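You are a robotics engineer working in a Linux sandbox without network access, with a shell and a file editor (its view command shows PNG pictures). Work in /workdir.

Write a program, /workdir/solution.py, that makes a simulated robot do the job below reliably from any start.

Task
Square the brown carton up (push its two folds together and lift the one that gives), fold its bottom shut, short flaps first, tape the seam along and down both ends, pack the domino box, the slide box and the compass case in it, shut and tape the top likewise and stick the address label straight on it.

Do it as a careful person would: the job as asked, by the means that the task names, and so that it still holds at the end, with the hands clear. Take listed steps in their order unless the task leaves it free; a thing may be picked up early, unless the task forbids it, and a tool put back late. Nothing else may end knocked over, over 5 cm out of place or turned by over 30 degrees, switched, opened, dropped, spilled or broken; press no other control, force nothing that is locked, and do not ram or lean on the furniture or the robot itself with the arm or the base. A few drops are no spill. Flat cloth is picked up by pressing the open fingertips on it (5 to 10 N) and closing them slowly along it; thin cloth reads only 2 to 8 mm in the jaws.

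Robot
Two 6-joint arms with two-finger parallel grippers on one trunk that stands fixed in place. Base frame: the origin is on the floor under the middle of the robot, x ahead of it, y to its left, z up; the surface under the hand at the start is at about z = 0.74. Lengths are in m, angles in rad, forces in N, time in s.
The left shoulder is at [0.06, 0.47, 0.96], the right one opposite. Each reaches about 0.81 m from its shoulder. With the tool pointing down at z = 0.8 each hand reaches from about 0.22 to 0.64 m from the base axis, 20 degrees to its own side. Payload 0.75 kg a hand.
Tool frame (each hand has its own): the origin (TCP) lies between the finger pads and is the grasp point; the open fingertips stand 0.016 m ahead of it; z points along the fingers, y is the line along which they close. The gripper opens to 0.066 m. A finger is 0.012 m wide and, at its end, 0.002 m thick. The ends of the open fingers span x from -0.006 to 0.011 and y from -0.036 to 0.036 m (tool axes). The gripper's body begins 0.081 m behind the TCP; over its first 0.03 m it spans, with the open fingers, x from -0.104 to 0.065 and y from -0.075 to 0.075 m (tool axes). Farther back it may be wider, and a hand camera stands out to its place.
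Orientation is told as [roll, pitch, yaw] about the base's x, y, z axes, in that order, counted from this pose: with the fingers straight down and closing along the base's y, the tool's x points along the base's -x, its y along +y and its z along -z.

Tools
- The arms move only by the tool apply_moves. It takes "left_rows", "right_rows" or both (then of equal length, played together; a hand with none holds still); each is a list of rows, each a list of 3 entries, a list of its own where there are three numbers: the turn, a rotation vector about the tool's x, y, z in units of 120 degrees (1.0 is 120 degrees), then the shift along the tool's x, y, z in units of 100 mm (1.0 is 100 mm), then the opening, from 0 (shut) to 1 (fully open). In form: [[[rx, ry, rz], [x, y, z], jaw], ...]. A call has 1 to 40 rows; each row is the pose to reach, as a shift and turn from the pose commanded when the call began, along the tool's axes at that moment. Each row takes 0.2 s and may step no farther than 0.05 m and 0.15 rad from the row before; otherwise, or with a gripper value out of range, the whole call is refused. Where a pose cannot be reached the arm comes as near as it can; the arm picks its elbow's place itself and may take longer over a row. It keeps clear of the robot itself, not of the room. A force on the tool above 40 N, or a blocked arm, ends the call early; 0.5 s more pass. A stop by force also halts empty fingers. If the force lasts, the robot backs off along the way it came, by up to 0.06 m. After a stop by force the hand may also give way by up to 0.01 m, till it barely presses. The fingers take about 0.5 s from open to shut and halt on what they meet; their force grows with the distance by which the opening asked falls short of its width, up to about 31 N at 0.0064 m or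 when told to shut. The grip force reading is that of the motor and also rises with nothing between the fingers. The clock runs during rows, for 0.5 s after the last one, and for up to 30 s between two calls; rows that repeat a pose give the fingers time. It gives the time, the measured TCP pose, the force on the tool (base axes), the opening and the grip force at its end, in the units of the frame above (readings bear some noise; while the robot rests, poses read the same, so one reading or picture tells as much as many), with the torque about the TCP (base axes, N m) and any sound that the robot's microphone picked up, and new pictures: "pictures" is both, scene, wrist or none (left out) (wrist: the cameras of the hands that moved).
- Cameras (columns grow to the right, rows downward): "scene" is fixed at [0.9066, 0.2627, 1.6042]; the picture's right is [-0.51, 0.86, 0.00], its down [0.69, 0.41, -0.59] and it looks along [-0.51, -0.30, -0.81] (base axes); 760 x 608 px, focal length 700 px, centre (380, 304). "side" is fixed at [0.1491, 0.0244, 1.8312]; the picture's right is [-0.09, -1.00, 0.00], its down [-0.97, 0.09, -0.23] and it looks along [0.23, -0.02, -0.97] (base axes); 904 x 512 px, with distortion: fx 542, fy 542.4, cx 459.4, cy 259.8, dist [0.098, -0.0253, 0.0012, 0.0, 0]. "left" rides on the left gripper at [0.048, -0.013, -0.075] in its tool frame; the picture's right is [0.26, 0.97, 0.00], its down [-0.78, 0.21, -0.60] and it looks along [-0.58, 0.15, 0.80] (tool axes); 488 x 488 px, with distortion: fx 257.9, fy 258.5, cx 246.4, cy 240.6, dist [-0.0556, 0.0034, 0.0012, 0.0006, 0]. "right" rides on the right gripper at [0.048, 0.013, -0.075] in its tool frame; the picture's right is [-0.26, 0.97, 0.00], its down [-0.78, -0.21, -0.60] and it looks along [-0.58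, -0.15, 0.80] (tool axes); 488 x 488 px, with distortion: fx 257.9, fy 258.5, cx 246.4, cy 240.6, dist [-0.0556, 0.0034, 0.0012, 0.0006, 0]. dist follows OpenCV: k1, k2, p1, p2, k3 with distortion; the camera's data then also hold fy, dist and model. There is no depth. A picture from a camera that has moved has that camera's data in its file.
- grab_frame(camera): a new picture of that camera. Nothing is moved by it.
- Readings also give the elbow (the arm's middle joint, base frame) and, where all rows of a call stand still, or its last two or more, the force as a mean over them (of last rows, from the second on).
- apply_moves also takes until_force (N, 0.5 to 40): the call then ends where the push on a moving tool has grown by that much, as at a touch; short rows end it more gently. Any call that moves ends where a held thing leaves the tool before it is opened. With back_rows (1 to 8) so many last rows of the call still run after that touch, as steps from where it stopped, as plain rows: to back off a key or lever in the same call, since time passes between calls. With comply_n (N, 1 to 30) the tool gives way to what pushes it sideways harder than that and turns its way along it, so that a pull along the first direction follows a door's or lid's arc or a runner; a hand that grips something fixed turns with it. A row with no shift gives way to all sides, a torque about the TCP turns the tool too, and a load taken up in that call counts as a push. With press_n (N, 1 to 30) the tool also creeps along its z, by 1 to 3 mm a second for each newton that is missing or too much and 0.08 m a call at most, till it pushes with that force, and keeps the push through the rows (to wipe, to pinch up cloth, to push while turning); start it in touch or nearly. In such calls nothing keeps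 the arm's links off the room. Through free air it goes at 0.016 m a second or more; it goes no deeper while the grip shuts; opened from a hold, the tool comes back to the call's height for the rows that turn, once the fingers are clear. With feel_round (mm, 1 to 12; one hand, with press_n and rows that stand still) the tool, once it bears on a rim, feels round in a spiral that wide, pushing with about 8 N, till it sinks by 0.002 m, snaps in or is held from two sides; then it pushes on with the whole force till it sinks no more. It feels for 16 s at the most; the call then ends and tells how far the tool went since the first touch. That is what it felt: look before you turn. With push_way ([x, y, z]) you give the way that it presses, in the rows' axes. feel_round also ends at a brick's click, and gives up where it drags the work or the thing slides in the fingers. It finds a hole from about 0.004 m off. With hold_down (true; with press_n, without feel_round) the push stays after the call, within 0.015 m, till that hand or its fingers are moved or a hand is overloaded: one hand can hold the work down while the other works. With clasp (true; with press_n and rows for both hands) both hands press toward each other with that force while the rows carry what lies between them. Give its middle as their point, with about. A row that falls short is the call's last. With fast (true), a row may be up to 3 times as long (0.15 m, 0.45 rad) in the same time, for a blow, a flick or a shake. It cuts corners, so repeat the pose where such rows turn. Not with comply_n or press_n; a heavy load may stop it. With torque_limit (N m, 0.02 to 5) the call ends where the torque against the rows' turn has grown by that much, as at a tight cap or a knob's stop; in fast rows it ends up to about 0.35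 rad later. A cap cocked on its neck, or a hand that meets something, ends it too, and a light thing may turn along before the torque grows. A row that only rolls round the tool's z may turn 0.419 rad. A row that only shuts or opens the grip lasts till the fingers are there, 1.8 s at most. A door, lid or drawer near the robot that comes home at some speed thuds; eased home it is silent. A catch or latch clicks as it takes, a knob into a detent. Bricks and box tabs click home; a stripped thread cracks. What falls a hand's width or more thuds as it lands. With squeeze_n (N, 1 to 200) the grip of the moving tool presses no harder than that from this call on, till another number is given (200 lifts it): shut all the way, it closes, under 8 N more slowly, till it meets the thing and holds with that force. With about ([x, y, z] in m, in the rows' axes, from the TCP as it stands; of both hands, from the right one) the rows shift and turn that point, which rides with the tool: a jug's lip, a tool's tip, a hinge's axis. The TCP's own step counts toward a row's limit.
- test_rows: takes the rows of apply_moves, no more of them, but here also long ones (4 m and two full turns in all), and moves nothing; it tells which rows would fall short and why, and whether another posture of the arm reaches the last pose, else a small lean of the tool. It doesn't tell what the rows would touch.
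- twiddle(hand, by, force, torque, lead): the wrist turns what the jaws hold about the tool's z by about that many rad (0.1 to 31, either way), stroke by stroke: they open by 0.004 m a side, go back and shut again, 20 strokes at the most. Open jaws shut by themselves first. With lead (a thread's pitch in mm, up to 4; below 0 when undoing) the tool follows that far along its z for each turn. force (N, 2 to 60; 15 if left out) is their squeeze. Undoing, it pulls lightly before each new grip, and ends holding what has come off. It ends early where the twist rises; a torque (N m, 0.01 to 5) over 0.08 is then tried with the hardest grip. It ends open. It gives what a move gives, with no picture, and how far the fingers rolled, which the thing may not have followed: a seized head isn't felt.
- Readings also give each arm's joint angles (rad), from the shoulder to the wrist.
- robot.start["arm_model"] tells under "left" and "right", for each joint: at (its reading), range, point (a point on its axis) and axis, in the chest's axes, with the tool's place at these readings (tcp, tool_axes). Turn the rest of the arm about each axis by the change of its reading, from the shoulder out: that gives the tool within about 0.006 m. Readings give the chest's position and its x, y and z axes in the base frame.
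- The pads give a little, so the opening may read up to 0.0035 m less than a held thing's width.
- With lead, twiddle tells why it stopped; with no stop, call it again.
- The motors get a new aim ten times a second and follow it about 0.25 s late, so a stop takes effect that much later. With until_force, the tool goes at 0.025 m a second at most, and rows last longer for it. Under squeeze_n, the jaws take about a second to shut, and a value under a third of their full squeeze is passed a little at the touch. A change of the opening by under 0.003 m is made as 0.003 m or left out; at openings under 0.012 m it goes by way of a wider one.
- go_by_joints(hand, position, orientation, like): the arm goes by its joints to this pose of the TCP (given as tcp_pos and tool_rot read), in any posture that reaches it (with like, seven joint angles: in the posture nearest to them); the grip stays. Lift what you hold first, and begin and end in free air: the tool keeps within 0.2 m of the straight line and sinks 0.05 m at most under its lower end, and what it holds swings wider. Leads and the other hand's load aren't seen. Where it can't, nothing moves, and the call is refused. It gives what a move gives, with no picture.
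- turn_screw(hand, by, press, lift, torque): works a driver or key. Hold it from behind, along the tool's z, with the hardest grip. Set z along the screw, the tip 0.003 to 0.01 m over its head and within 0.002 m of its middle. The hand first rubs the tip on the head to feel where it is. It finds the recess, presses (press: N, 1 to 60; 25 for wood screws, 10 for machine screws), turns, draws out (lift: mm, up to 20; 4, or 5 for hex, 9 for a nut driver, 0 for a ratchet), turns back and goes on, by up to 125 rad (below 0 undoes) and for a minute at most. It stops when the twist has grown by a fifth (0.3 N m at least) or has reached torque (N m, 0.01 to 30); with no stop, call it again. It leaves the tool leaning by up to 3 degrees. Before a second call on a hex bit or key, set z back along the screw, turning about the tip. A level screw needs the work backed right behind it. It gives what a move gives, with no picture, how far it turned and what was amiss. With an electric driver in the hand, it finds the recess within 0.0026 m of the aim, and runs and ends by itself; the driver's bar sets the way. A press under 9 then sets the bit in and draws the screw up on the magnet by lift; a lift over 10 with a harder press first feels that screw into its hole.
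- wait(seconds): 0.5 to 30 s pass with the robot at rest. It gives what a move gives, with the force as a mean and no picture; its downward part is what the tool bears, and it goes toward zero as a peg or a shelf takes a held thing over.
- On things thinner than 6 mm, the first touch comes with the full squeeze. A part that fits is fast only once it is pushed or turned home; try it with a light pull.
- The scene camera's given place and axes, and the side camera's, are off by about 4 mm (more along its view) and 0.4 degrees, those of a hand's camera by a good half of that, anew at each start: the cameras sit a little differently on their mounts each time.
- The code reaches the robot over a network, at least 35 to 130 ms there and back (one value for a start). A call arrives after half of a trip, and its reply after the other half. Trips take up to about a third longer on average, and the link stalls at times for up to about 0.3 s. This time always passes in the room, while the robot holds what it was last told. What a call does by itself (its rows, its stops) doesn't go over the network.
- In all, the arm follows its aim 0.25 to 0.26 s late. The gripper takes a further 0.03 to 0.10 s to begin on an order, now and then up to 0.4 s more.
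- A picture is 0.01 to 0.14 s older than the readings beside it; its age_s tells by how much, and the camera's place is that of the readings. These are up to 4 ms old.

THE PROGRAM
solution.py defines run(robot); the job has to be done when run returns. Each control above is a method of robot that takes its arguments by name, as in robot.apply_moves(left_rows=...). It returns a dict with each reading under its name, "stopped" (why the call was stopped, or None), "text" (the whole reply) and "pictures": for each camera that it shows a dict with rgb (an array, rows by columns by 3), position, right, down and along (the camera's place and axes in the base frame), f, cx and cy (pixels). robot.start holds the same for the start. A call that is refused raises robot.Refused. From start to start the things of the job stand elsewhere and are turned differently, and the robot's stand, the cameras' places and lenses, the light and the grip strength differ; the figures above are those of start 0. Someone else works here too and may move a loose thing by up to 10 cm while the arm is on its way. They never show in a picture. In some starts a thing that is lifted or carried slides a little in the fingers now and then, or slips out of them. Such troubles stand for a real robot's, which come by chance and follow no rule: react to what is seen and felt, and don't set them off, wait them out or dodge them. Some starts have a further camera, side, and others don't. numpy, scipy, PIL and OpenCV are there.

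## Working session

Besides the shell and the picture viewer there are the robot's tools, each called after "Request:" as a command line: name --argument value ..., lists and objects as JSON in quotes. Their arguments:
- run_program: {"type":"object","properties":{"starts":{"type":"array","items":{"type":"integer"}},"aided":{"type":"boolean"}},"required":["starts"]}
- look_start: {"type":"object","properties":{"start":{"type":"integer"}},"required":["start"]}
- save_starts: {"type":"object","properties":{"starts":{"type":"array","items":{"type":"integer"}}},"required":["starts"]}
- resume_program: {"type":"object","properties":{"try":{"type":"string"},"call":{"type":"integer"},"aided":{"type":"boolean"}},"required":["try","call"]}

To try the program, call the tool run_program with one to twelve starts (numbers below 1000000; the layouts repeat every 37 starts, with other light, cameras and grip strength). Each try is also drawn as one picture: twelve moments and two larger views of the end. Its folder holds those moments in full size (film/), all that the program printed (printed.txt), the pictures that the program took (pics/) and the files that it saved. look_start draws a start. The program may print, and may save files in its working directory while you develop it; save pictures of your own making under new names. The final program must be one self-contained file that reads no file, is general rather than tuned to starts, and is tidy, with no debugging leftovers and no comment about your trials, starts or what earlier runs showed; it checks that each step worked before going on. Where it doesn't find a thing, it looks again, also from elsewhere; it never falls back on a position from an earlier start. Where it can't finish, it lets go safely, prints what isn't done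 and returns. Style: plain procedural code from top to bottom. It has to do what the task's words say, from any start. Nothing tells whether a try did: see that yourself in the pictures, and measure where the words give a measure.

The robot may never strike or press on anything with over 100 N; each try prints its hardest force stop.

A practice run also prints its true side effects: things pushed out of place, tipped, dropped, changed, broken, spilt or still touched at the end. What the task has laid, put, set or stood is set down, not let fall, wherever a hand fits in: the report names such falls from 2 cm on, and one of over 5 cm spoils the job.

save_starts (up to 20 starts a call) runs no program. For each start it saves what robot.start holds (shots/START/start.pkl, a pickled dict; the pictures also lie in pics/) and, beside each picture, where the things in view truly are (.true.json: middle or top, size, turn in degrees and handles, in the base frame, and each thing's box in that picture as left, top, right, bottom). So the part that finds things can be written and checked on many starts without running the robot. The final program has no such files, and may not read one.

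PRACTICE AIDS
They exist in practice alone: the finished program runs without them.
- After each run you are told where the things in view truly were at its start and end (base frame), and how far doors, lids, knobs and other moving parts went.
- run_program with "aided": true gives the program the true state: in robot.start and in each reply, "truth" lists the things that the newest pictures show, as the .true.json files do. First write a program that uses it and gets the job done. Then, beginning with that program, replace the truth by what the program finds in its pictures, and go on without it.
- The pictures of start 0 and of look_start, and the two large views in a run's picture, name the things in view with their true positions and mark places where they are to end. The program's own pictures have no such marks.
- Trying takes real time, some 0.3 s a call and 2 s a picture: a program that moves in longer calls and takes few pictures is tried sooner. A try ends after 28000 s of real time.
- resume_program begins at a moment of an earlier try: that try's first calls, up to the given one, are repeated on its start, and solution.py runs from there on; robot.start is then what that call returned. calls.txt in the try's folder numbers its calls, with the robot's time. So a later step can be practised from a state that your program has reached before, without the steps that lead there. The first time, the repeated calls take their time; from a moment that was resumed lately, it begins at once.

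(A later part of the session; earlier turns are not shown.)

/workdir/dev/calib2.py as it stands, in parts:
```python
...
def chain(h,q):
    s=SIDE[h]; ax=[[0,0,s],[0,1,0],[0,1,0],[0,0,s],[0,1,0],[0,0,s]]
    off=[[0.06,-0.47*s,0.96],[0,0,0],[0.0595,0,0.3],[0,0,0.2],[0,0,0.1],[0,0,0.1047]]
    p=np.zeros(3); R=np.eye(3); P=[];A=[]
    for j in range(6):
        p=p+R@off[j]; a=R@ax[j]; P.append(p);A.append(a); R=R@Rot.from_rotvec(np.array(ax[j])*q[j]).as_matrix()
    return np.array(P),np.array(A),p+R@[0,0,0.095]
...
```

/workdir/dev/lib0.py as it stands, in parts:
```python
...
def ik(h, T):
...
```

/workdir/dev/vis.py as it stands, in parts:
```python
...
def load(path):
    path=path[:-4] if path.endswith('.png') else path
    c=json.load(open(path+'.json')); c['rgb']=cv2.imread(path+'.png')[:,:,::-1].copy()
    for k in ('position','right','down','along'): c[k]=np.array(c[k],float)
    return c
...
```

```bash
cd /workdir/dev; cat > servo.py <<'E'
import sys; sys.argv=sys.argv[:1]
from calib2 import *
def grav(h,q,R):
    P,A,t=chain(h,q)
    ms=[(1,0.8,P[1]+0.68*(P[2]-P[1])),(2,0.32,P[2]+0.5*(P[3]-P[2])),(3,0.41,P[3]+0.5*(P[4]-P[3])),(4,0.115,P[4]+.05*R[:,2]),(5,0.6,P[5]+R@[-0.01,0,0.0])]
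    return np.array([sum(A[j]@np.cross(c-P[j],[0,0,-9.81*m]) for k,m,c in ms if k>=j) for j in range(6)]),np.vstack([np.cross(A,t-P).T,A.T])
for s in (9,27):
  L=pickle.load(open(f'../runs/008_start{s}/calib.pkl','rb'))
  for hh in ('left','right'):
    E=[];D=[];TG=[];TF=[];prev=None
    for h,c,q,M,T,F,Q in L:
        if h!=hh: continue
        qc=ik(h,T)[0]; qm=ik(h,M)[0]; tg,J=grav(h,qm,M[:3,:3])
        if prev is not None: E.append(np.r_[(q-qc)]);D.append(qc-prev);TG.append(tg);TF.append(J.T@np.r_[F,Q])
        prev=qc
    E,D,TG,TF=map(np.array,(E,D,TG,TF))
    print(s,hh)
    for j in range(6):
        ok=abs(D[:,j])>0.06
        X=np.c_[TG[:,j],np.sign(D[:,j]),np.ones(len(D))][ok]; b=np.linalg.lstsq(X,E[ok,j],rcond=None)[0]
        X2=np.c_[E[:,j],TG[:,j],np.ones(len(D))]; b2=np.linalg.lstsq(X2,TF[:,j],rcond=None)[0]
        print('  j%d sag/Nm %.4f fric %.4f const %.4f rms %.4f  tg %.2f..%.2f| torque read = %.1f*e + %.2f*tg + %.2f rms %.2f'%(j,*b,np.std(X@b-E[ok,j]),TG[:,j].min(),TG[:,j].max(),*b2,np.std(X2@b2-TF[:,j])))
E
python3 servo.py
```

```text
9 left
  j0 sag/Nm 0.0000 fric -0.0015 const 0.0000 rms 0.0015  tg 0.00..0.00| torque read = -52.0*e + 0.00*tg + -0.06 rms 0.47
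  j1 sag/Nm 0.0025 fric -0.0132 const 0.0008 rms 0.0015  tg 3.87..8.88| torque read = 2.0*e + 0.03*tg + 0.05 rms 0.23
  j2 sag/Nm 0.0051 fric -0.0075 const -0.0090 rms 0.0022  tg 2.97..3.66| torque read = 137.5*e + -0.96*tg + 2.11 rms 0.44
  j3 sag/Nm 0.0152 fric -0.0018 const 0.0007 rms 0.0017  tg -0.44..0.34| torque read = -7.4*e + 0.17*tg + -0.04 rms 0.09
  j4 sag/Nm -0.0023 fric -0.0031 const 0.0004 rms 0.0024  tg -0.19..0.44| torque read = -114.0*e + -0.68*tg + 0.13 rms 0.74
  j5 sag/Nm -0.0005 fric -0.0017 const -0.0015 rms 0.0029  tg -0.03..0.03| torque read = 1.8*e + -0.09*tg + -0.01 rms 0.02
9 right
  j0 sag/Nm 0.0000 fric -0.0016 const 0.0006 rms 0.0012  tg 0.00..0.00| torque read = 8.1*e + 0.00*tg + -0.05 rms 0.36
  j1 sag/Nm 0.0023 fric -0.0137 const 0.0024 rms 0.0025  tg 4.30..8.86| torque read = 6.2*e + 0.20*tg + -1.08 rms 0.24
  j2 sag/Nm 0.0077 fric -0.0065 const -0.0182 rms 0.0027  tg 3.00..3.66| torque read = 155.6*e + -0.53*tg + 0.86 rms 0.45
  j3 sag/Nm 0.0094 fric -0.0038 const -0.0013 rms 0.0033  tg -0.42..0.40| torque read = 5.4*e + 0.05*tg + 0.02 rms 0.14
  j4 sag/Nm 0.0006 fric -0.0019 const 0.0008 rms 0.0031  tg -0.16..0.43| torque read = -124.7*e + -0.57*tg + 0.33 rms 0.76
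  j5 sag/Nm 0.1870 fric -0.0034 const -0.0004 rms 0.0042  tg -0.03..0.03| torque read = -0.3*e + -0.20*tg + 0.01 rms 0.03
27 left
  j0 sag/Nm 0.0000 fric -0.0021 const 0.0003 rms 0.0017  tg 0.00..0.00| torque read = -21.3*e + 0.00*tg + 0.01 rms 0.33
  j1 sag/Nm 0.0029 fric -0.0133 const -0.0022 rms 0.0026  tg 3.83..8.88| torque read = -0.8*e + 0.03*tg + 0.12 rms 0.25
  j2 sag/Nm 0.0011 fric -0.0054 const 0.0050 rms 0.0031  tg 2.97..3.66| torque read = 142.6*e + 0.34*tg + -2.36 rms 0.61
  j3 sag/Nm -0.0052 fric -0.0071 const -0.0023 rms 0.0056  tg -0.45..0.34| torque read = 2.8*e + 0.01*tg + 0.00 rms 0.11
  j4 sag/Nm 0.0074 fric -0.0009 const -0.0007 rms 0.0032  tg -0.19..0.44| torque read = -51.1*e + -0.09*tg + 0.05 rms 0.79
  j5 sag/Nm -0.2623 fric -0.0033 const -0.0005 rms 0.0062  tg -0.03..0.03| torque read = -0.8*e + -0.36*tg + 0.00 rms 0.02
27 right
  j0 sag/Nm 0.0000 fric -0.0018 const -0.0003 rms 0.0015  tg 0.00..0.00| torque read = -12.6*e + 0.00*tg + -0.15 rms 0.36
  j1 sag/Nm 0.0030 fric -0.0144 const -0.0032 rms 0.0033  tg 4.01..8.85| torque read = -1.9*e + 0.05*tg + -0.06 rms 0.34
  j2 sag/Nm 0.0033 fric -0.0073 const -0.0018 rms 0.0039  tg 2.76..3.68| torque read = 119.9*e + -0.75*tg + 1.54 rms 0.63
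  j3 sag/Nm 0.0147 fric -0.0005 const 0.0010 rms 0.0037  tg -0.37..0.40| torque read = 1.0*e + 0.17*tg + 0.00 rms 0.12
  j4 sag/Nm 0.0081 fric -0.0029 const -0.0005 rms 0.0044  tg -0.14..0.43| torque read = -83.8*e + -1.04*tg + 0.20 rms 0.64
  j5 sag/Nm -0.0130 fric -0.0034 const -0.0025 rms 0.0036  tg -0.02..0.03| torque read = 2.8*e + 0.10*tg + 0.01 rms 0.02
```

```bash
cd /workdir/dev; cat > p1_base.py <<'E'
"""Set up, pack, tape and label the brown carton."""
import cv2
import numpy as np
from scipy.ndimage import map_coordinates
from scipy.spatial.transform import Rotation

TABLE = 0.74
X, Y, Z = np.eye(3)
DOWN = np.diag([-1.0, 1.0, -1.0])
HANDS = ('left', 'right')
SIGN = {'left': -1.0, 'right': 1.0}

# What the program knows: commands, calibration and where things are.
S = {'cmd': {}, 'aim': {}, 'way': {}, 'jaw': {}, 'cal': {}}
LINK = {}


class Failed(Exception):
    """A step that can't be finished."""


# ---------------------------------------------------------------- geometry

def unit(v):
    v = np.asarray(v, float)
    return v / np.linalg.norm(v)


def turn(vector):
    return cv2.Rodrigues(np.asarray(vector, float))[0]


def rot(axis, degrees):
    return turn(unit(axis) * np.radians(degrees))


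def pose(p=(0, 0, 0), R=np.eye(3)):
    T = np.eye(4)
    T[:3, :3] = R
    T[:3, 3] = p
    return T


def small(x):
    """Pose from a shift and a rotation vector."""
    return pose(x[:3], turn(x[3:6]))


def planar(x, y, yaw, z=TABLE):
    return pose([x, y, z], turn([0, 0, yaw]))


def yaw_of(T):
    return np.arctan2(T[1, 0], T[0, 0])


def wrap(angle):
    return (angle + np.pi) % (2 * np.pi) - np.pi


def inv(T):
    return pose(-T[:3, :3].T @ T[:3, 3], T[:3, :3].T)


def apply(T, points):
    return np.asarray(points, float) @ T[:3, :3].T + T[:3, 3]


def shifted(T, d):
    return pose(T[:3, 3] + d, T[:3, :3])


def frame(z, y):
    """Axes with the given z, and y as near as can be to the given one."""
    z = unit(z)
    y = unit(np.asarray(y, float) - z * np.dot(y, z))
    return np.column_stack([np.cross(y, z), y, z])


def tip(p, R):
    """Tool pose that puts the middle between the fingertips at p."""
    return pose(np.asarray(p, float) - R @ [0.002, 0, 0.016], R)


def rotvec(R):
    return Rotation.from_matrix(R).as_rotvec()


def between(A, B, t):
    R = A[:3, :3] @ turn(t * rotvec(A[:3, :3].T @ B[:3, :3]))
    return pose(A[:3, 3] + t * (B[:3, 3] - A[:3, 3]), R)


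def gap(A, B):
    cos = (np.trace(A[:3, :3].T @ B[:3, :3]) - 1) / 2
    return np.linalg.norm(A[:3, 3] - B[:3, 3]), np.arccos(np.clip(cos, -1, 1))


# -------------------------------------------------------------- kinematics

LIMITS = np.array([[-3.054, 3.054], [-1.815, 1.222], [0.035, 3.107],
                   [-3.054, 3.054], [-1.833, 2.199], [-3.054, 3.054]])
LINKS = np.array([[0, 0, 0], [0, 0, 0], [0.0595, 0, 0.3], [0, 0, 0.2], [0, 0, 0.1], [0, 0, 0.1997]])
FRICTION = np.array([0.0016, 0.0130, 0.0068, 0.002, 0.002, 0.002])
# An arm's calibration: joint offsets (6), base pose (6), camera mount (6).
ARM_PRIOR = np.r_[np.radians([1, 1, 1, 3, 3, 3]), [0.007] * 3, np.radians([0.8, 0.8, 0.01]),
                  [0.002] * 3, np.radians([0.25] * 3)]
NOMINAL = np.zeros(18)


def shoulder(hand, cal):
    return shifted(small(cal[6:12]), [0.06, -0.47 * SIGN[hand], 0.96])


def chain(hand, q, cal=None):
    """Frames of the six links; the last is the tool's."""
    cal = S['cal'][hand] if cal is None else cal
    T, frames = shoulder(hand, cal), []
    for j, angle in enumerate(q + cal[:6]):
        T = T @ pose(LINKS[j], turn(angle * (Y if j in (1, 2, 4) else SIGN[hand] * Z)))
        frames.append(T)
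    return frames


def fk(hand, q, cal=None):
    return chain(hand, q, cal)[-1]


def postures(hand, T, cal=None):
    """Joint readings for a tool pose: none, or one for each way the wrist can bend."""
    cal = S['cal'][hand] if cal is None else cal
    s, T = SIGN[hand], inv(shoulder(hand, cal)) @ T
    w = T[:3, 3] - LINKS[5, 2] * T[:3, 2]
    upper, lower, crank = np.hypot(0.3, 0.0595), 0.3, np.arctan2(0.0595, 0.3)
    cos = (w @ w - upper ** 2 - lower ** 2) / (2 * upper * lower)
    if abs(cos) > 1:
        return []
    waist, bend = np.arctan2(w[1], w[0]), np.arccos(cos)
    lift = np.arctan2(np.hypot(w[0], w[1]), w[2]) - np.arctan2(lower * np.sin(bend), upper + lower * cos) - crank
    M = (turn(waist * Z) @ turn((lift + bend + crank) * Y)).T @ T[:3, :3]
    pitch = np.arccos(np.clip(M[2, 2], -1, 1))
    return [wrap(np.array([s * waist, lift, bend + crank, s * np.arctan2(k * M[1, 2], k * M[0, 2]), k * pitch,
                           s * np.arctan2(k * M[2, 1], -k * M[2, 0])]) - cal[:6]) for k in (1, -1)]


def margin(q):
    """How far the joints are from their ends and from a stretched elbow."""
    return min(np.min(q - LIMITS[:, 0]), np.min(LIMITS[:, 1] - q), q[2] - 0.36)


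def nearest(hand, T, like, cal=None):
    found = [q for q in postures(hand, T, cal) if margin(q) > 0.02]
    return min(found, key=lambda q: np.abs(q - like).sum()) if found else None


def sag(hand, q):
    """How far gravity pulls the joints from their command."""
    F = chain(hand, q, NOMINAL)
    masses = [(1, 0.8, apply(F[1], [0.04, 0, 0.2])), (2, 0.32, apply(F[2], [0, 0, 0.1])),
              (2, 0.41, apply(F[3], [0, 0, 0.05])), (2, 0.7, apply(F[4], [0, 0, 0.1]))]
    out = np.zeros(6)
    for j in (1, 2):
        out[j] = 0.0026 * sum(F[j][:3, 1] @ np.cross(c - F[j][:3, 3], -9.81 * m * Z) for k, m, c in masses if k >= j)
    return out


def read_pose(hand, reply):
    return pose(reply[hand + '_tcp_pos'], Rotation.from_euler('xyz', reply[hand + '_tool_rot']).as_matrix() @ DOWN)


def joints(hand):
    """The joint readings, refined by the finer reading of the tool's place."""
    q = np.delete(LINK['last'][hand + '_joint angles'], 2)
    fine = min(postures(hand, read_pose(hand, LINK['last']), NOMINAL) or [q], key=lambda p: np.abs(p - q).sum())
    return fine if np.abs(fine - q).max() < 0.01 else q


def tool(hand):
    """Where the tool truly is."""
    return fk(hand, joints(hand))


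def aimed(hand):
    """Where the tool was last sent."""
    return fk(hand, S['aim'][hand])


def width(hand):
    return LINK['last'][hand + '_width']


# ------------------------------------------------------------------ motion

def call(name, **args):
    reply = getattr(LINK['robot'], name)(**args)
    if name != 'grab_frame':
        LINK['last'] = reply
    after_call(name, reply)  # DEV
    return reply


def resync(hand):
    """Give the arm a command that is known exactly: to stay where it is."""
    q = joints(hand)
    T = fk(hand, q - sag(hand, q), NOMINAL)
    call('go_by_joints', hand=hand, position=T[:3, 3].tolist(), like=np.insert(q, 2, 0).tolist(),
         orientation=Rotation.from_matrix(T[:3, :3] @ DOWN).as_euler('xyz').tolist())
    S['cmd'][hand], S['aim'][hand], S['way'][hand] = T, q, np.zeros(6)


def follow(hand, poses, start=None):
    """Joint path through the poses, or None if the arm can't follow them."""
    q, path = S['aim'][hand] if start is None else start, []
    for T in poses:
        new = nearest(hand, T, q)
        if new is None or np.abs(new - q).max() > 0.9:
            return None
        q = new
        path.append(q)
    return path


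def subdivide(ways, step, angle):
    """Cut the hands' way points into common small steps."""
    out = {hand: [] for hand in ways}
    for k in range(max(len(way) for way in ways.values()) - 1):
        legs = {hand: (way[min(k, len(way) - 1)], way[min(k + 1, len(way) - 1)]) for hand, way in ways.items()}
        sizes = [gap(*leg) for leg in legs.values()]
        n = int(max(1, *(np.ceil(max(d / step, a / angle) - 1e-6) for d, a in sizes)))
        for hand, leg in legs.items():
            out[hand] += [between(*leg, (i + 1) / n) for i in range(n)]
    return out


def play(paths, jaws=None, rest=0, **options):
    """Run joint paths, one row for each point, making up for sag and friction."""
    jaws = jaws or {}
    poses, openings = {}, {}
    for hand, path in paths.items():
        poses[hand], q, way = [], S['aim'][hand], S['way'][hand]
        for new in path:
            way = np.clip(way + (new - q) / 0.002, -1, 1)
            q = new
            poses[hand].append(fk(hand, q - sag(hand, q) + way * FRICTION, NOMINAL))
        poses[hand] += poses[hand][-1:] * rest
        S['aim'][hand], S['way'][hand] = q, way
        openings[hand] = np.resize(jaws.get(hand, S['jaw'][hand]), len(path)).tolist()
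        openings[hand] += openings[hand][-1:] * rest
        S['jaw'][hand] = openings[hand][-1]
    for i in range(0, len(next(iter(poses.values()))), 40):
        args = dict(options)
        for hand in paths:
            steps = [inv(S['cmd'][hand]) @ T for T in poses[hand][i:i + 40]]
            args[hand + '_rows'] = [[(rotvec(D[:3, :3]) / np.radians(120)).tolist(), (10 * D[:3, 3]).tolist(), jaw]
                                    for D, jaw in zip(steps, openings[hand][i:i + 40])]
            S['cmd'][hand] = poses[hand][i:i + 40][-1]
        reply = call('apply_moves', **args)
        if reply['stopped'] or 'out of reach' in reply['text']:
            for hand in paths:
                resync(hand)
            return False
    return True


def move(left=None, right=None, jaws=None, step=0.03, angle=0.11, rest=0, **options):
    """Move the hands in straight lines through one pose or a list of poses each."""
    goals = {'left': left, 'right': right}
    ways = {}
    for hand in HANDS:
        if goals[hand] is not None or hand in (jaws or {}):
            goal = aimed(hand) if goals[hand] is None else goals[hand]
            ways[hand] = [aimed(hand)] + (goal if isinstance(goal, list) else [goal])
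    paths = {hand: follow(hand, poses) for hand, poses in subdivide(ways, step, angle).items()}
    for hand, path in paths.items():
        if path is None:
            raise Failed('the %s arm does not reach' % hand)
    return play(paths, jaws, rest, **options)


def swing(goals, jaws=None, speed=1.0):
    """Move by joints, through one posture or a list of postures for each hand."""
    ways = {hand: [S['aim'][hand]] + (goal if isinstance(goal, list) else [goal]) for hand, goal in goals.items()}
    paths = {hand: [] for hand in goals}
    for k in range(max(len(way) for way in ways.values()) - 1):
        legs = {hand: (way[min(k, len(way) - 1)], way[min(k + 1, len(way) - 1)]) for hand, way in ways.items()}
        n = 1
        for hand, (a, b) in legs.items():
            poses = [fk(hand, a + t * (b - a)) for t in np.linspace(0, 1, 9)]
            d, r = 8 * np.max([gap(A, B) for A, B in zip(poses, poses[1:])], 0)
            n = max(n, int(np.ceil(max(d / 0.033, r / 0.115, np.abs(b - a).max() / 0.2) / speed)))
        for hand, (a, b) in legs.items():
            paths[hand] += [a + (i + 1) / n * (b - a) for i in range(n)]
    return play(paths, jaws)


def grip(rest=3, **jaws):
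    return move(jaws=jaws, rest=rest)

E
cat > p2_see.py <<'E'

# ----------------------------------------------------------------- cameras

FIXED_PRIOR = np.r_[[0.005] * 3, np.radians([0.4] * 3)]


def view(name, picture):
    """A picture with what is needed to place its camera."""
    axes = np.column_stack([picture['right'], picture['down'], picture['along']])
    u, _, vt = np.linalg.svd(axes)
    v = {'name': name, 'rgb': np.asarray(picture['rgb']), 'told': pose(picture['position'], u @ vt),
         'f': np.array([picture['f'], picture.get('fy', picture['f'])]),
         'c': np.array([picture['cx'], picture['cy']]), 'dist': np.array(picture.get('dist', np.zeros(5)), float),
         'q': {hand: joints(hand) for hand in HANDS}, 'width': {hand: width(hand) for hand in HANDS}}
    if name in HANDS:
        v['told'] = inv(read_pose(name, LINK['last'])) @ v['told']
    v['T'] = camera_pose(v, S['cal'][name])
    return v


def camera_pose(v, cal):
    if v['name'] in HANDS:
        return fk(v['name'], v['q'][v['name']], cal) @ v['told'] @ small(cal[12:])
    return v['told'] @ small(cal)


def look(*names):
    return [view(name, call('grab_frame', camera=name)['pictures'][name]) for name in names]


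def fixed_cameras():
    return [name for name in ('side', 'scene') if name in S['cal']]


def project(v, points, T=None):
    T = v['T'] if T is None else T
    p = (np.asarray(points, float) - T[:3, 3]) @ T[:3, :3]
    z = np.maximum(p[..., 2], 1e-4)
    x, y = p[..., 0] / z, p[..., 1] / z
    k1, k2, p1, p2, k3 = v['dist']
    r = np.minimum(x * x + y * y, 3.0)
    g = 1 + r * (k1 + r * (k2 + r * k3))
    return np.stack([x * g + 2 * p1 * x * y + p2 * (r + 2 * x * x),
                     y * g + p1 * (r + 2 * y * y) + 2 * p2 * x * y], -1) * v['f'] + v['c']


def inside(v, pixels, border=0):
    rows, cols = v['rgb'].shape[:2]
    return np.all((pixels >= border) & (pixels <= [cols - 1 - border, rows - 1 - border]), -1)


def rays(v, pixels):
    K = np.array([[v['f'][0], 0, v['c'][0]], [0, v['f'][1], v['c'][1]], [0, 0, 1]])
    xy = cv2.undistortPoints(np.asarray(pixels, float).reshape(-1, 1, 2), K, v['dist'])[:, 0]
    return np.c_[xy, np.ones(len(xy))] @ v['T'][:3, :3].T


def on_level(v, pixels, z):
    d = rays(v, pixels)
    return v['T'][:3, 3] + d * ((z - v['T'][2, 3]) / d[:, 2:])


def sample(image, pixels):
    """Image values at fractional pixels."""
    flat = pixels.reshape(-1, 2)[:, ::-1].T
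    if image.ndim == 2:
        return map_coordinates(image, flat, order=1, mode='nearest').reshape(pixels.shape[:-1])
    return np.stack([sample(image[..., k], pixels) for k in range(image.shape[2])], -1)

E
cat > dev_rt.py <<'E'

# ---- DEV runtime
import pickle, base64, time, traceback
np.set_printoptions(precision=4, suppress=True, linewidth=220)
def log(*a):
    with open('log.txt', 'a') as f: print(*a, file=f)
def after_call(name, r):
    S['n'] = S.get('n', 0) + 1
    if r.get('truth') is not None: LINK['truth'] = {t['name']: t for t in r['truth']}
    if name == 'grab_frame': return
    s = '#%d t=%.0f' % (S['n'], r['time_s'])
    for h in HANDS:
        if h in S['aim'] and LINK.get('was' + h) is not S['aim'][h]:
            LINK['was' + h] = S['aim'][h]
            M, C = tool(h), aimed(h)
            s += ' | %s %s e%s r%s F%s w%.1f' % (h[0], np.round(M[:3, 3], 3), np.round((M[:3, 3] - C[:3, 3]) * 1000).astype(int), np.round(np.degrees(rotvec(M[:3, :3] @ C[:3, :3].T)), 1), np.round(r[h + '_wrist_force']).astype(int), r[h + '_width'] * 1000)
    if r['stopped']: s += ' STOP ' + str(r['stopped'])
    extra = [l for l in r['text'].split('\n') if not l.startswith(('left_', 'right_', 'chest', 'time_s', 'left joints', 'right joints'))]
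    log(' '.join(s.split()), *extra)
def mark(name):
    log('== MARK', name, S.get('n', 0))
    pickle.dump(S, open('mark_%s.pkl' % name, 'wb'))
def show(*names):
    T = LINK.get('truth', {})
    for n, t in T.items():
        if any(k in n for k in names) and 'now' not in t and 'centre' in t: log('     T', n, t['centre'], 'yaw', t['yaw'], 'tilt', t['tilt'], t['foot_top_z'], t.get('handles', ''))
    if 'carton' in names and T: log('     A', ' '.join('%s=%d' % (''.join(w[0] if w not in ('back',) else 'K' for w in n.split()[2:]), t['now']) for n, t in sorted(T.items()) if 'now' in t))
def keep(name, x):
    LINK['kept'] = LINK.get('kept', 0) + 1
    pickle.dump(x, open('keep_%03d_%s.pkl' % (S.get('n', 0), name), 'wb'))
E
cat > off.py <<'E'
"""offline loader of the solution parts"""
import glob, os, pickle, json, sys
os.chdir('/workdir/dev')
for _f in sorted(glob.glob('/workdir/dev/p[0-9]*.py')) + ['/workdir/dev/dev_rt.py']:
    exec(compile(open(_f).read(), _f, 'exec'))
def log(*a):
    if VERBOSE: print(*a)
VERBOSE = True
def keep(*a): pass
def mark(*a): pass
def things(s):
    T = {}
    for c in ['scene', 'side', 'left', 'right']:
        f = f'/workdir/shots/{s}/pics/000_{c}.true.json'
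        if os.path.exists(f):
            for t in json.load(open(f))['things']: T[t['name']] = t
    return T
def start_views(s):
    st = pickle.load(open(f'/workdir/shots/{s}/start.pkl', 'rb')); LINK['last'] = st
    S['cal'] = {n: np.zeros(18 if n in HANDS else 6) for n in st['pictures']}
    return {n: view(n, p) for n, p in st['pictures'].items()}
def starts(): return sorted(int(x) for x in os.listdir('/workdir/shots'))
def grid(ims, cols, out='/workdir/tmp/a.png', w=None):
    if w: ims = [cv2.resize(i, (w, int(i.shape[0] * w / i.shape[1])), interpolation=cv2.INTER_AREA if w < i.shape[1] else cv2.INTER_CUBIC) for i in ims]
    ims = [i if i.ndim == 3 else np.dstack([i] * 3) for i in ims]
    W = max(i.shape[1] for i in ims); rows = []
    for k in range(0, len(ims), cols):
        r = ims[k:k + cols]; H = max(i.shape[0] for i in r)
        r = [cv2.copyMakeBorder(i.astype(np.uint8), 0, H - i.shape[0], 0, W - i.shape[1], 0) for i in r] + [np.zeros((H, W, 3), np.uint8)] * (cols - len(r))
        rows.append(np.hstack(r))
    cv2.imwrite(out, np.vstack(rows)[:, :, ::-1])
E
python3 - <<'E'
exec(open('/workdir/dev/off.py').read())
# colour statistics of things over starts and cameras
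import collections
D=collections.defaultdict(list)
for s in starts():
    V=start_views(s); T=things(s)
    pts={}
    if 'brown carton' in T:
        C=planar(*T['brown carton']['centre'][:2],np.radians(T['brown carton']['yaw']),0.75)
        pts['card']=apply(C,[[x,y,0] for x in np.linspace(-.09,.24,12) for y in np.linspace(-.1,.1,7)])
        pts['table']=apply(C,[[x,0.15,-0.01] for x in np.linspace(-.09,.24,22)])
    if 'blue tape gun' in T:
        C=planar(*T['blue tape gun']['centre'][:2],np.radians(T['blue tape gun']['yaw']),0.794)
        pts['roll']=apply(C,[[0.036+.046*np.cos(a),.0085+.046*np.sin(a),0] for a in np.linspace(0,6,20)])
        pts['hub']=apply(C,[[0.036+.02*np.cos(a),.0085+.02*np.sin(a),0] for a in np.linspace(0,6,20)])
    for n in ('domino box','slide box','compass case'):
        t=T[n]; C=planar(*t['centre'][:2],np.radians(t['yaw']),t['foot_top_z'][1])
        pts[n]=apply(C,[[x*t['size'][0],y*t['size'][1],0] for x in np.linspace(-.4,.4,6) for y in np.linspace(-.35,.35,5)])
    for cam,v in V.items():
        for n,P in pts.items():
            uv=project(v,P); ok=inside(v,uv)
            if cam in HANDS and n!='card': continue
            if ok.mean()<0.6: continue
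            c=sample(v['rgb'].astype(np.float32),uv[ok]); c=c[(c.max(1)-c.min(1)>12)&(c.max(1)>60)]
            if len(c)<0.5*len(P): continue
            m=np.median(c,0); D[n].append(np.r_[m,cv2.cvtColor(m[None,None].astype(np.float32)/255,cv2.COLOR_RGB2HSV)[0,0]*[1,100,100]])
for n,a in D.items():
    a=np.array(a); print(n,len(a)); print(np.round(np.percentile(a,[0,5,50,95,100],axis=0)).astype(int).tolist())
E
```

```text
card 166
[[136, 104, 69, 28, 35, 54], [157, 123, 81, 30, 39, 61], [190, 153, 106, 33, 44, 75], [235, 191, 139, 36, 50, 92], [254, 216, 157, 39, 56, 100]]
table 99
[[70, 58, 45, 18, 16, 28], [92, 75, 61, 20, 21, 36], [115, 96, 83, 25, 29, 45], [152, 126, 109, 29, 38, 60], [202, 168, 121, 35, 43, 79]]
roll 71
[[78, 58, 23, 23, 10, 30], [109, 91, 50, 25, 15, 48], [214, 158, 88, 31, 47, 84], [254, 235, 201, 68, 72, 99], [255, 244, 220, 312, 80, 100]]
hub 70
[[34, 52, 58, 22, 12, 27], [59, 81, 105, 143, 17, 47], [112, 140, 178, 214, 35, 70], [170, 187, 235, 219, 57, 92], [202, 220, 241, 222, 60, 95]]
domino box 97
[[39, 69, 31, 38, 10, 27], [67, 125, 67, 95, 19, 49], [94, 155, 93, 117, 42, 61], [183, 214, 183, 131, 52, 84], [223, 251, 232, 141, 55, 98]]
slide box 106
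[[167, 133, 29, 43, 28, 66], [200, 166, 35, 46, 37, 78], [243, 211, 67, 50, 71, 95], [254, 250, 149, 59, 85, 99], [255, 253, 182, 60, 87, 100]]
compass case 103
[[137, 50, 37, 1, 14, 54], [189, 59, 42, 3, 23, 74], [235, 103, 90, 5, 62, 92], [253, 194, 189, 13, 78, 99], [254, 234, 219, 354, 81, 100]]
```

```bash
cd /workdir/dev; cat >> p2_see.py <<'E'

def hsv(rgb):
    rgb = np.asarray(rgb, np.float32)
    out = cv2.cvtColor(rgb.reshape(-1, 1, 3) / 255, cv2.COLOR_RGB2HSV).reshape(rgb.shape)
    return out[..., 0], out[..., 1], out[..., 2]


def is_card(rgb):
    h, s, v = hsv(rgb)
    return (h > 25) & (h < 43) & (s > 0.31) & (s < 0.66) & (v > 0.3)


def is_robot(rgb):
    _, s, v = hsv(rgb)
    return (v < 0.17) | ((s < 0.14) & (v < 0.5))


def arm_balls(hand, q, opening):
    """An arm and its hand as balls: centres and radii. The fingers' balls come first."""
    F = chain(hand, q)
    parts = [[x, side * (opening / 2 + y), z, r] for side in (-1, 1) for x, y, z, r in (
        (0.002, 0.002, 0.011, 0.006), (0.002, 0.005, 0, 0.010), (0.002, 0.008, -0.014, 0.014),
        (0.002, 0.012, -0.031, 0.019), (-0.012, 0.016, -0.052, 0.017), (0.014, 0.016, -0.052, 0.017),
        (0, 0.016, -0.07, 0.02))]
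    parts += [[x, y, -0.089, 0.018] for x in (-0.017, 0.017) for y in (-0.062, -0.035, 0, 0.035, 0.062)]
    parts += [[0.054, 0.013 * SIGN[hand], -0.081, 0.013], [-0.084, 0, -0.117, 0.029], [-0.045, 0, -0.12, 0.018],
              [0, 0, -0.12, 0.032], [0, 0, -0.155, 0.036], [0, 0, -0.195, 0.04]]
    parts = np.array(parts)
    fore = apply(F[2], [[0, 0, z] for z in np.arange(0, 0.28, 0.034)])
    upper = apply(F[1], [[0, 0, z] for z in np.arange(0, 0.31, 0.05)])
    return np.vstack([apply(F[5], parts[:, :3]), fore, upper]), np.r_[parts[:, 3], [0.038] * 9, [0.045] * 7]


def behind_arms(v, points, slack=0.004):
    """Which points the arms hide from a camera."""
    eye = v['T'][:3, 3]
    d = points - eye
    far = np.linalg.norm(d, axis=1)
    hidden = np.zeros(len(points), bool)
    for hand in HANDS:
        centres, radii = arm_balls(hand, v['q'][hand], v['width'][hand])
        if hand == v['name']:
            centres, radii = centres[:14], radii[:14] - slack
        along = (d / far[:, None]) @ (centres - eye).T
        off = np.sum((centres - eye) ** 2, 1) - along ** 2
        hidden |= np.any((along > 0) & (along < far[:, None]) & (off < (radii + slack) ** 2), 1)
    return hidden


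def hits(eye, points, poses, halves):
    """For the ray to each point and each block: at what share of the way it enters (inf if never)."""
    R = poses[:, :3, :3]
    o = np.einsum('bi,bij->bj', eye - poses[:, :3, 3], R)
    d = np.einsum('ni,bij->nbj', points - eye, R) + 1e-12
    a, b = (-halves - o) / d, (halves - o) / d
    enter, leave = np.minimum(a, b).max(2), np.maximum(a, b).min(2)
    return np.where((enter < leave) & (enter > 0), enter, np.inf)


def block_corners(poses, halves):
    signs = np.array([[i, j, k] for i in (-1, 1) for j in (-1, 1) for k in (-1, 1)])
    return np.array([apply(T, signs * half) for T, half in zip(poses, halves)])


def level_map(v, image, centre, reach, z, cell):
    """An image resampled on a level plane; zero where the camera doesn't see it."""
    ticks = np.arange(-round(reach / cell), round(reach / cell) + 1) * cell
    points = np.stack(np.broadcast_arrays(centre[0] + ticks[None], centre[1] + ticks[:, None], z), -1)
    pixels = project(v, points).astype(np.float32)
    return cv2.remap(image.astype(np.float32), pixels[..., 0], pixels[..., 1], cv2.INTER_LINEAR)


def colour_votes(v, colour):
    """Per pixel: 1 for the colour, -1 for another, 0 where the robot is."""
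    rgb = cv2.GaussianBlur(v['rgb'], (0, 0), 1.0)
    votes = np.where(colour(rgb), 1.0, -1.0)
    arms = np.zeros(votes.shape, np.uint8)
    for hand in HANDS:
        centres, radii = arm_balls(hand, v['q'][hand], v['width'][hand])
        depths = (centres - v['T'][:3, 3]) @ v['T'][:3, 2]
        for pixel, radius, depth in zip(project(v, centres), radii, depths):
            if depth > 0.02 and np.abs(pixel).max() < 3000:
                cv2.circle(arms, tuple(pixel.astype(int).tolist()), int((radius + 0.012) / depth * v['f'][0]), 1, -1)
    _, s, value = hsv(rgb)
    votes[(arms > 0) & (votes < 0) & ((s < 0.22) | (value < 0.3))] = 0
    return votes


def search(views, votes, solids, centre, reach, yaws, cell=0.004):
    """Best place on the table for a shape (convex solids about its foot): x, y, yaw, match."""
    z = TABLE + np.mean([solid[:, 2].mean() for solid in solids])
    half = int(1.5 * max(np.abs(solid).max() for solid in solids) / cell) + 10
    maps = [level_map(v, vote, centre, reach + half * cell, z, cell) for v, vote in zip(views, votes)]
    best = (0, 0, 0, -np.inf)
    for yaw in yaws:
        score, total = 0, 0
        for v, seen in zip(views, maps):
            eye, mask = v['T'][:3, 3], np.zeros((2 * half + 1,) * 2, np.uint8)
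            for solid in solids:
                d = apply(planar(*centre[:2], yaw), solid) - eye
                flat = (eye + d * (z - eye[2]) / d[:, 2:])[:, :2] - centre[:2]
                hull = cv2.convexHull(np.round((flat / cell + half) * 8).astype(np.int32))
                cv2.fillConvexPoly(mask, hull, 1, shift=3)
            halo = cv2.dilate(mask, np.ones((9, 9), np.uint8)) - mask
            template = mask / mask.sum() - 0.6 * halo / halo.sum()
            score = score + cv2.matchTemplate(seen, template.astype(np.float32), cv2.TM_CCORR)
            total += 1.6
        row, col = np.unravel_index(np.argmax(score), score.shape)
        if score[row, col] / total > best[3]:
            middle = (len(score) - 1) / 2
            best = (centre[0] + (col - middle) * cell, centre[1] + (row - middle) * cell, yaw, score[row, col] / total)
    return best


def find_edges(v, points, outward, along, colour, window):
    """Near each projected edge point, the step out of the colour: pixel, normal, found, could be seen."""
    if 'soft' not in v:
        v['soft'] = cv2.GaussianBlur(v['rgb'].astype(np.float32), (0, 0), 0.8)
    pixels = project(v, points)
    t = project(v, points + 1e-3 * along) - pixels
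    n = t[:, ::-1] * [1, -1] / (np.linalg.norm(t, axis=1)[:, None] + 1e-9)
    n *= np.where(np.sum(n * (project(v, points + 1e-3 * outward) - pixels), 1) < 0, -1, 1)[:, None]
    offsets = np.arange(-2 * window - 6, 2 * window + 7) / 2
    line = pixels[:, None] + offsets[:, None] * n[:, None]
    profile = sample(v['soft'], line)
    own, robot, shown = colour(profile), is_robot(profile), inside(v, line, 1)
    a, b = profile[:, 4:-8], profile[:, 8:-4]
    step = np.linalg.norm(a - b, axis=2) / (np.linalg.norm(a + b, axis=2) / 2 + 60)
    valid = own[:, :-12] & shown[:, :-12] & shown[:, 12:] & ~(robot[:, 12:] & (window > 5))
    score = step * valid * np.where(own[:, 12:], 0.7, 1) * np.exp(-0.5 * (offsets[6:-6] / window) ** 2)
    k = np.clip(score.argmax(1), 1, score.shape[1] - 2)
    low, top, high = (step[np.arange(len(k)), k + i] for i in (-1, 0, 1))
    found = (score[np.arange(len(k)), k] > 0.035) & (top >= 0.97 * low) & (top >= 0.97 * high)
    fine = np.clip((high - low) / (2 * np.maximum(2 * top - low - high, 1e-6)), -1, 1)
    middle = len(offsets) // 2
    return pixels + (offsets[6:-6][k] + fine / 2)[:, None] * n, n, found, shown[:, middle] & ~robot[:, middle - 6]


def refine(views, model, outline, x, sigma, windows, cameras=None):
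    """Fit the numbers x of a model to edges. Gives x, its spread and each view's share of edges found.

    model(x) gives the poses of its bodies, outline(poses, view, window) the edge points to look for.
    """
    x, start, free = np.array(x, float), np.array(x, float), np.flatnonzero(sigma)
    sigma = np.asarray(sigma, float)[free]
    cameras = cameras or (lambda _: [v['T'] for v in views])
    for window in windows:
        poses, matches = model(x), []
        for v, T in zip(views, cameras(x)):
            v['T'] = T
            body, local, outward, along, colour = outline(poses, v, window)
            points, outward, along = (np.einsum('nij,nj->ni', poses[body, :3, :3], a) for a in (local, outward, along))
            pixels, n, found, shown = find_edges(v, points + poses[body, :3, 3], outward, along, colour, window)
            matches.append((body[found], np.c_[local, np.ones(len(local))][found], pixels[found], n[found], shown.sum()))

        def misses(x):
            poses = model(x)
            return [np.sum((project(v, np.einsum('nij,nj->ni', poses[body, :3], local), T) - pixels) * n, 1)
                    for v, T, (body, local, pixels, n, _) in zip(views, cameras(x), matches)]

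        r = np.concatenate(misses(x))
        J = np.column_stack([(np.concatenate(misses(x + 1e-5 * np.eye(len(x))[j])) - r) / 1e-5 for j in free]) * sigma
        now, change = (x - start)[free] / sigma, np.zeros(len(free))
        for scale in np.geomspace(window, max(0.7, window / 6), 8):
            w = 0.5 / (1 + ((r + J @ change) / scale) ** 2) ** 2 / max(1.0, scale)
            H = J.T @ (w[:, None] * J) + np.eye(len(free))
            change = -np.linalg.solve(H, J.T @ (w * r) + now)
        x[free] += change * sigma
    spread = np.zeros(len(x))
    spread[free] = np.sqrt(np.diag(np.linalg.inv(H))) * sigma
    counts = np.array([[np.sum(np.abs(r) < 1.5), match[4]] for r, match in zip(misses(x), matches)])
    for v, T in zip(views, cameras(x)):
        v['T'] = T
    return x, spread, counts


def face_edges(poses, halves, v, faces, spacing):
    """Points along the rims of faces (block, axis, side) that the camera sees, and whether a block lies beyond."""
    body, local, outward, along = [], [], [], []
    for b, axis, side in faces:
        for k in range(3):
            if k != axis:
                m = 3 - k - axis
                count = max(2, int(2 * halves[b, m] / spacing))
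                for s in (-1, 1):
                    p = np.zeros((count, 3))
                    p[:, axis], p[:, k] = side * halves[b, axis], s * halves[b, k]
                    p[:, m] = np.linspace(-1, 1, count) * (halves[b, m] - 0.005)
                    body += [b] * count
                    local.append(p)
                    outward += [s * np.eye(3)[k]] * count
                    along += [np.eye(3)[m]] * count
    body, local, outward, along = np.array(body), np.vstack(local), np.array(outward), np.array(along)
    eye = v['T'][:3, 3]
    points, inner, outer = (np.einsum('nij,nj->ni', poses[body, :3, :3], local + d * outward) + poses[body, :3, 3]
                            for d in (0, -0.003, 0.007))
    keep = inside(v, project(v, points), 2) & ((points - eye) @ v['T'][:3, 2] > 0.02) & ~behind_arms(v, points)
    keep &= (hits(eye, inner, poses, halves).min(1) > 0.995) & (hits(eye, points, poses, halves * 0.98).min(1) > 0.98)
    beyond = hits(eye, outer, poses, halves)
    return body[keep], local[keep], outward[keep], along[keep], beyond[keep]


# -------------------------------------------------------------- the carton

LENGTH, BREADTH, HEIGHT, CARD, FLAP = 0.2205, 0.150, 0.096, 0.0035, 0.0755
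# The carton's x runs along its long walls, its z toward its bottom. The walls are front (-y), right,
# back and left. Its shape is the angle of its corners, then the inward angles of the four bottom
# flaps and the four top flaps.
FLAT = np.r_[np.radians(2), np.zeros(8)]
ON_FRONT = np.column_stack([X, Z, -Y])
PLATES = np.array([[LENGTH / 2, HEIGHT / 2, CARD / 2], [BREADTH / 2, HEIGHT / 2 - CARD, CARD / 2]] * 2
                  + [[LENGTH / 2 - 0.003, FLAP / 2, CARD / 2], [BREADTH / 2 - 0.003, FLAP / 2, CARD / 2]] * 4)


def plates(T, shape):
    """Poses of the four walls and eight flaps; each has its z outward and its y toward the bottom."""
    slant = np.array([np.cos(shape[0]), np.sin(shape[0]), 0])
    runs = [X, slant, -X, -slant]
    middles = [-slant * BREADTH / 2, X * LENGTH / 2, slant * BREADTH / 2, -X * LENGTH / 2]
    out = []
    for run, middle in zip(runs, middles):
        normal = np.array([run[1], -run[0], 0])
        out.append(T @ pose(middle + normal * CARD / 2, np.column_stack([run, Z, normal])))
    for k, angle in enumerate(shape[1:]):
        end = 1 if k < 4 else -1
        hinge = pose([0, end * PLATES[k % 4, 1], 0], turn([-end * angle, 0, 0]))
        out.append(out[k % 4] @ hinge @ pose([0, end * FLAP / 2, 0]))
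    return np.array(out)


def carton_outline(poses, v, window):
    """Edges of the carton to look for: at first only its outline, later also the clear edges within."""
    eye = v['T'][:3, 3]
    facing = np.einsum('bi,bi->b', eye - poses[:, :3, 3], poses[:, :3, 2])
    facing /= np.linalg.norm(eye - poses[:, :3, 3], axis=1)
    faces = [(b, 2, np.sign(f)) for b, f in enumerate(facing) if abs(f) > 0.12]
    body, local, outward, along, beyond = face_edges(poses, PLATES, v, faces, 0.012)
    keep = np.isinf(beyond.min(1))
    if window <= 5:
        other = poses[beyond.argmin(1), :3, 2]
        hinged = np.where(body < 4, outward[:, 0] == 0, outward[:, 1] * np.where(body < 8, 1, -1) < 0)
        creased = np.abs(np.sum(other * poses[body, :3, 2], 1)) < 0.8
        keep |= creased | ((body >= 4) & ~hinged)
    return body[keep], local[keep], outward[keep], along[keep], is_card


def lying(x, y, yaw, corner):
    """The carton's pose when it lies on its front wall, with its middle over x, y."""
    return planar(x, y, yaw, TABLE + CARD + BREADTH / 2 * np.sin(corner)) @ pose(R=ON_FRONT)


def find_flat_carton(views):
    """x, y and yaw of the flat carton, with its short top panel toward the robot's left."""
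    solids = block_corners(plates(lying(0, 0, 0, FLAT[0]), FLAT), PLATES) - TABLE * Z
    votes = [colour_votes(v, is_card) for v in views]
    x, y, yaw, _ = search(views, votes, solids, np.array([0.42, 0.0]), 0.26, np.radians(np.arange(-170, -10, 5)), 0.006)
    return search(views, votes, solids, np.array([x, y]), 0.02, yaw + np.radians(np.arange(-4, 5)))


def calibrate(groups, places, windows):
    """Fit arms and cameras to groups of pictures, each of the flat carton at one place."""
    names = list(S['cal'])
    priors = [ARM_PRIOR if name in HANDS else FIXED_PRIOR for name in names]
    cuts = np.cumsum([len(prior) for prior in priors])
    views = [v for group in groups for v in group]
    for k, group in enumerate(groups):
        for v in group:
            v['group'] = k

    def model(x):
        return np.vstack([plates(lying(*place, FLAT[0]), FLAT) for place in x[cuts[-1]:].reshape(-1, 3)])

    def outline(poses, v, window):
        body, *rest = carton_outline(poses[12 * v['group']:12 * v['group'] + 12], v, window)
        return body + 12 * v['group'], *rest

    def cameras(x):
        cal = dict(zip(names, np.split(x, cuts)))
        return [camera_pose(v, cal[v['name']]) for v in views]

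    start = np.r_[np.zeros(cuts[-1]), np.ravel(places)]
    x, spread, counts = refine(views, model, outline, start, np.r_[np.concatenate(priors), [0.02, 0.02, 0.05] * len(groups)],
                               windows, cameras)
    S['cal'] = dict(zip(names, np.split(x, cuts)))
    return x[cuts[-1]:].reshape(-1, 3), spread, counts

E
cat >> off.py <<'E'
def draw(v, poses, outline=None, window=3):
    im = v['rgb'].copy()
    body, local, outward, along, colour = (outline or carton_outline)(poses, v, window)
    P = np.einsum('nij,nj->ni', poses[body, :3, :3], local) + poses[body, :3, 3]
    O, A = (np.einsum('nij,nj->ni', poses[body, :3, :3], a) for a in (outward, along))
    if len(P):
        px, n, found, shown = find_edges(v, P, O, A, colour, window); uv = project(v, P)
        good = found & (np.linalg.norm(px - uv, axis=1) < 1.5)
        for p, g in zip(uv, good): cv2.circle(im, tuple(np.round(p * 8).astype(int).tolist()), 10, (0, 255, 0) if g else (255, 0, 255), -1, cv2.LINE_AA, 3)
    return im
E
cat > t1.py <<'E'
exec(open('/workdir/dev/off.py').read())
out=[]
for s in starts():
    V=start_views(s); T=things(s); t0=time.time()
    r=find_flat_carton([V['side'],V['scene']]); r2=find_flat_carton([V['scene']])
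    if 'brown carton' in T:
        c=T['brown carton']; a=np.radians(c['yaw']); tr=np.array([c['centre'][0]+0.075*np.cos(a),c['centre'][1]+0.075*np.sin(a),a])
        out.append('%d:%s %.2f/%s %.2f'%(s,np.round((r[:3]-tr)*[1000,1000,57.3]).astype(int),r[3],np.round((r2[:3]-tr)*[1000,1000,57.3]).astype(int),r2[3]))
print(' | '.join(out),time.time()-t0)
E
python3 t1.py | tr -s ' '
```

```text
0:[-2 4 -2] 0.71/[-6 10 -1] 0.86 | 1:[6 3 0] 0.45/[74 31 -1] 0.55 | 2:[ 4 -15 2] 0.64/[ 6 -19 1] 0.87 | 4:[-2 3 -1] 0.82/[-4 1 0] 0.95 | 5:[1 1 0] 0.77/[3 1 0] 0.84 | 6:[0 4 0] 0.73/[ 0 -4 0] 0.81 | 7:[ 4 -4 3] 0.61/[ 10 -10 1] 0.81 | 8:[ 6 -9 1] 0.80/[ 6 -9 1] 0.95 | 9:[-6 4 0] 0.71/[-10 -2 0] 0.82 | 10:[ 7 -14 -1] 0.57/[ 11 -14 -1] 0.71 | 11:[ 8 15 0] 0.66/[ 8 13 0] 0.58 | 12:[-4 0 0] 0.80/[-4 0 0] 0.90 | 13:[ 0 5 -1] 0.82/[ 0 1 -1] 0.91 | 14:[138 56 7] 0.54/[-24 -8 5] 0.57 | 15:[ 2 -8 -1] 0.64/[ 4 -14 -1] 0.65 | 16:[2 7 1] 0.76/[2 9 1] 0.96 | 17:[-3 8 0] 0.53/[-5 8 1] 0.46 | 18:[-12 60 0] 0.50/[-4 4 -1] 0.52 | 19:[0 6 0] 0.75/[8 6 0] 0.69 | 20:[ 21 72 -86] 0.44/[ 7 -2 0] 0.61 | 21:[2 5 1] 0.68/[2 7 0] 0.72 | 22:[ 0 -2 0] 0.85/[ 2 -4 0] 0.90 | 23:[-22 97 -75] 0.46/[-86 13 9] 0.53 | 24:[ 4 -8 -1] 0.51/[ 2 -8 0] 0.81 | 25:[4 0 0] 0.62/[ 4 -8 0] 0.73 | 26:[ 1 -1 -1] 0.70/[ 1 -1 -1] 0.64 | 27:[0 6 0] 0.80/[ 0 12 0] 0.86 | 28:[1 2 1] 0.59/[ 11 -30 4] 0.64 | 29:[5 7 0] 0.73/[ 9 11 1] 0.72 | 30:[ 0 -3 1] 0.91/[ 0 -1 0] 0.91 | 31:[ 2 -4 1] 0.57/[ 8 -10 -1] 0.64 | 32:[0 6 0] 0.79/[0 0 0] 0.76 | 33:[12 -3 1] 0.78/[14 1 0] 0.93 | 34:[0 7 0] 0.69/[0 3 0] 0.81 | 35:[-3 -3 1] 0.81/[-9 -9 1] 0.96 | 36:[-6 6 0] 0.76/[-12 0 0] 0.92 | 38:[ 4 -5 0] 0.83/[ 6 -7 0] 0.87 | 39:[ 4 -3 1] 0.75/[-2 -3 1] 0.85 | 40:[-3 6 -1] 0.84/[-3 8 -1] 0.96 | 41:[-10 -5 -1] 0.84/[ -6 -13 0] 0.88 | 42:[ 7 -1 1] 0.78/[ 9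 -1 0] 0.94 | 43:[ 6 -18 -1] 0.67/[ 6 -20 -1] 0.91 | 44:[ 0 -9 0] 0.78/[ 0 -11 0] 0.95 | 100:[-1 -1 -3] 0.55/[ 1 7 -2] 0.68 | 201:[-2 4 0] 0.82/[-2 4 0] 0.92 | 302:[ 0 1 -1] 0.63/[-4 1 1] 0.53 | 1003:[-4 3 -1] 0.79/[-10 3 -1] 0.85 | 2004:[ 6 -2 -1] 0.67/[ 6 -2 -1] 0.72 | 7777:[ 0 -10 0] 0.51/[ 2 -10 0] 0.86 | 8888:[6 1 1] 0.76/[8 3 1] 0.83 | 30005:[-3 -1 0] 0.84/[-3 -7 0] 0.95 | 40006:[2 3 0] 0.54/[42 53 20] 0.46 | 99999:[-12 54 -68] 0.44/[-18 68 -64] 0.52 0.2703263759613037
```

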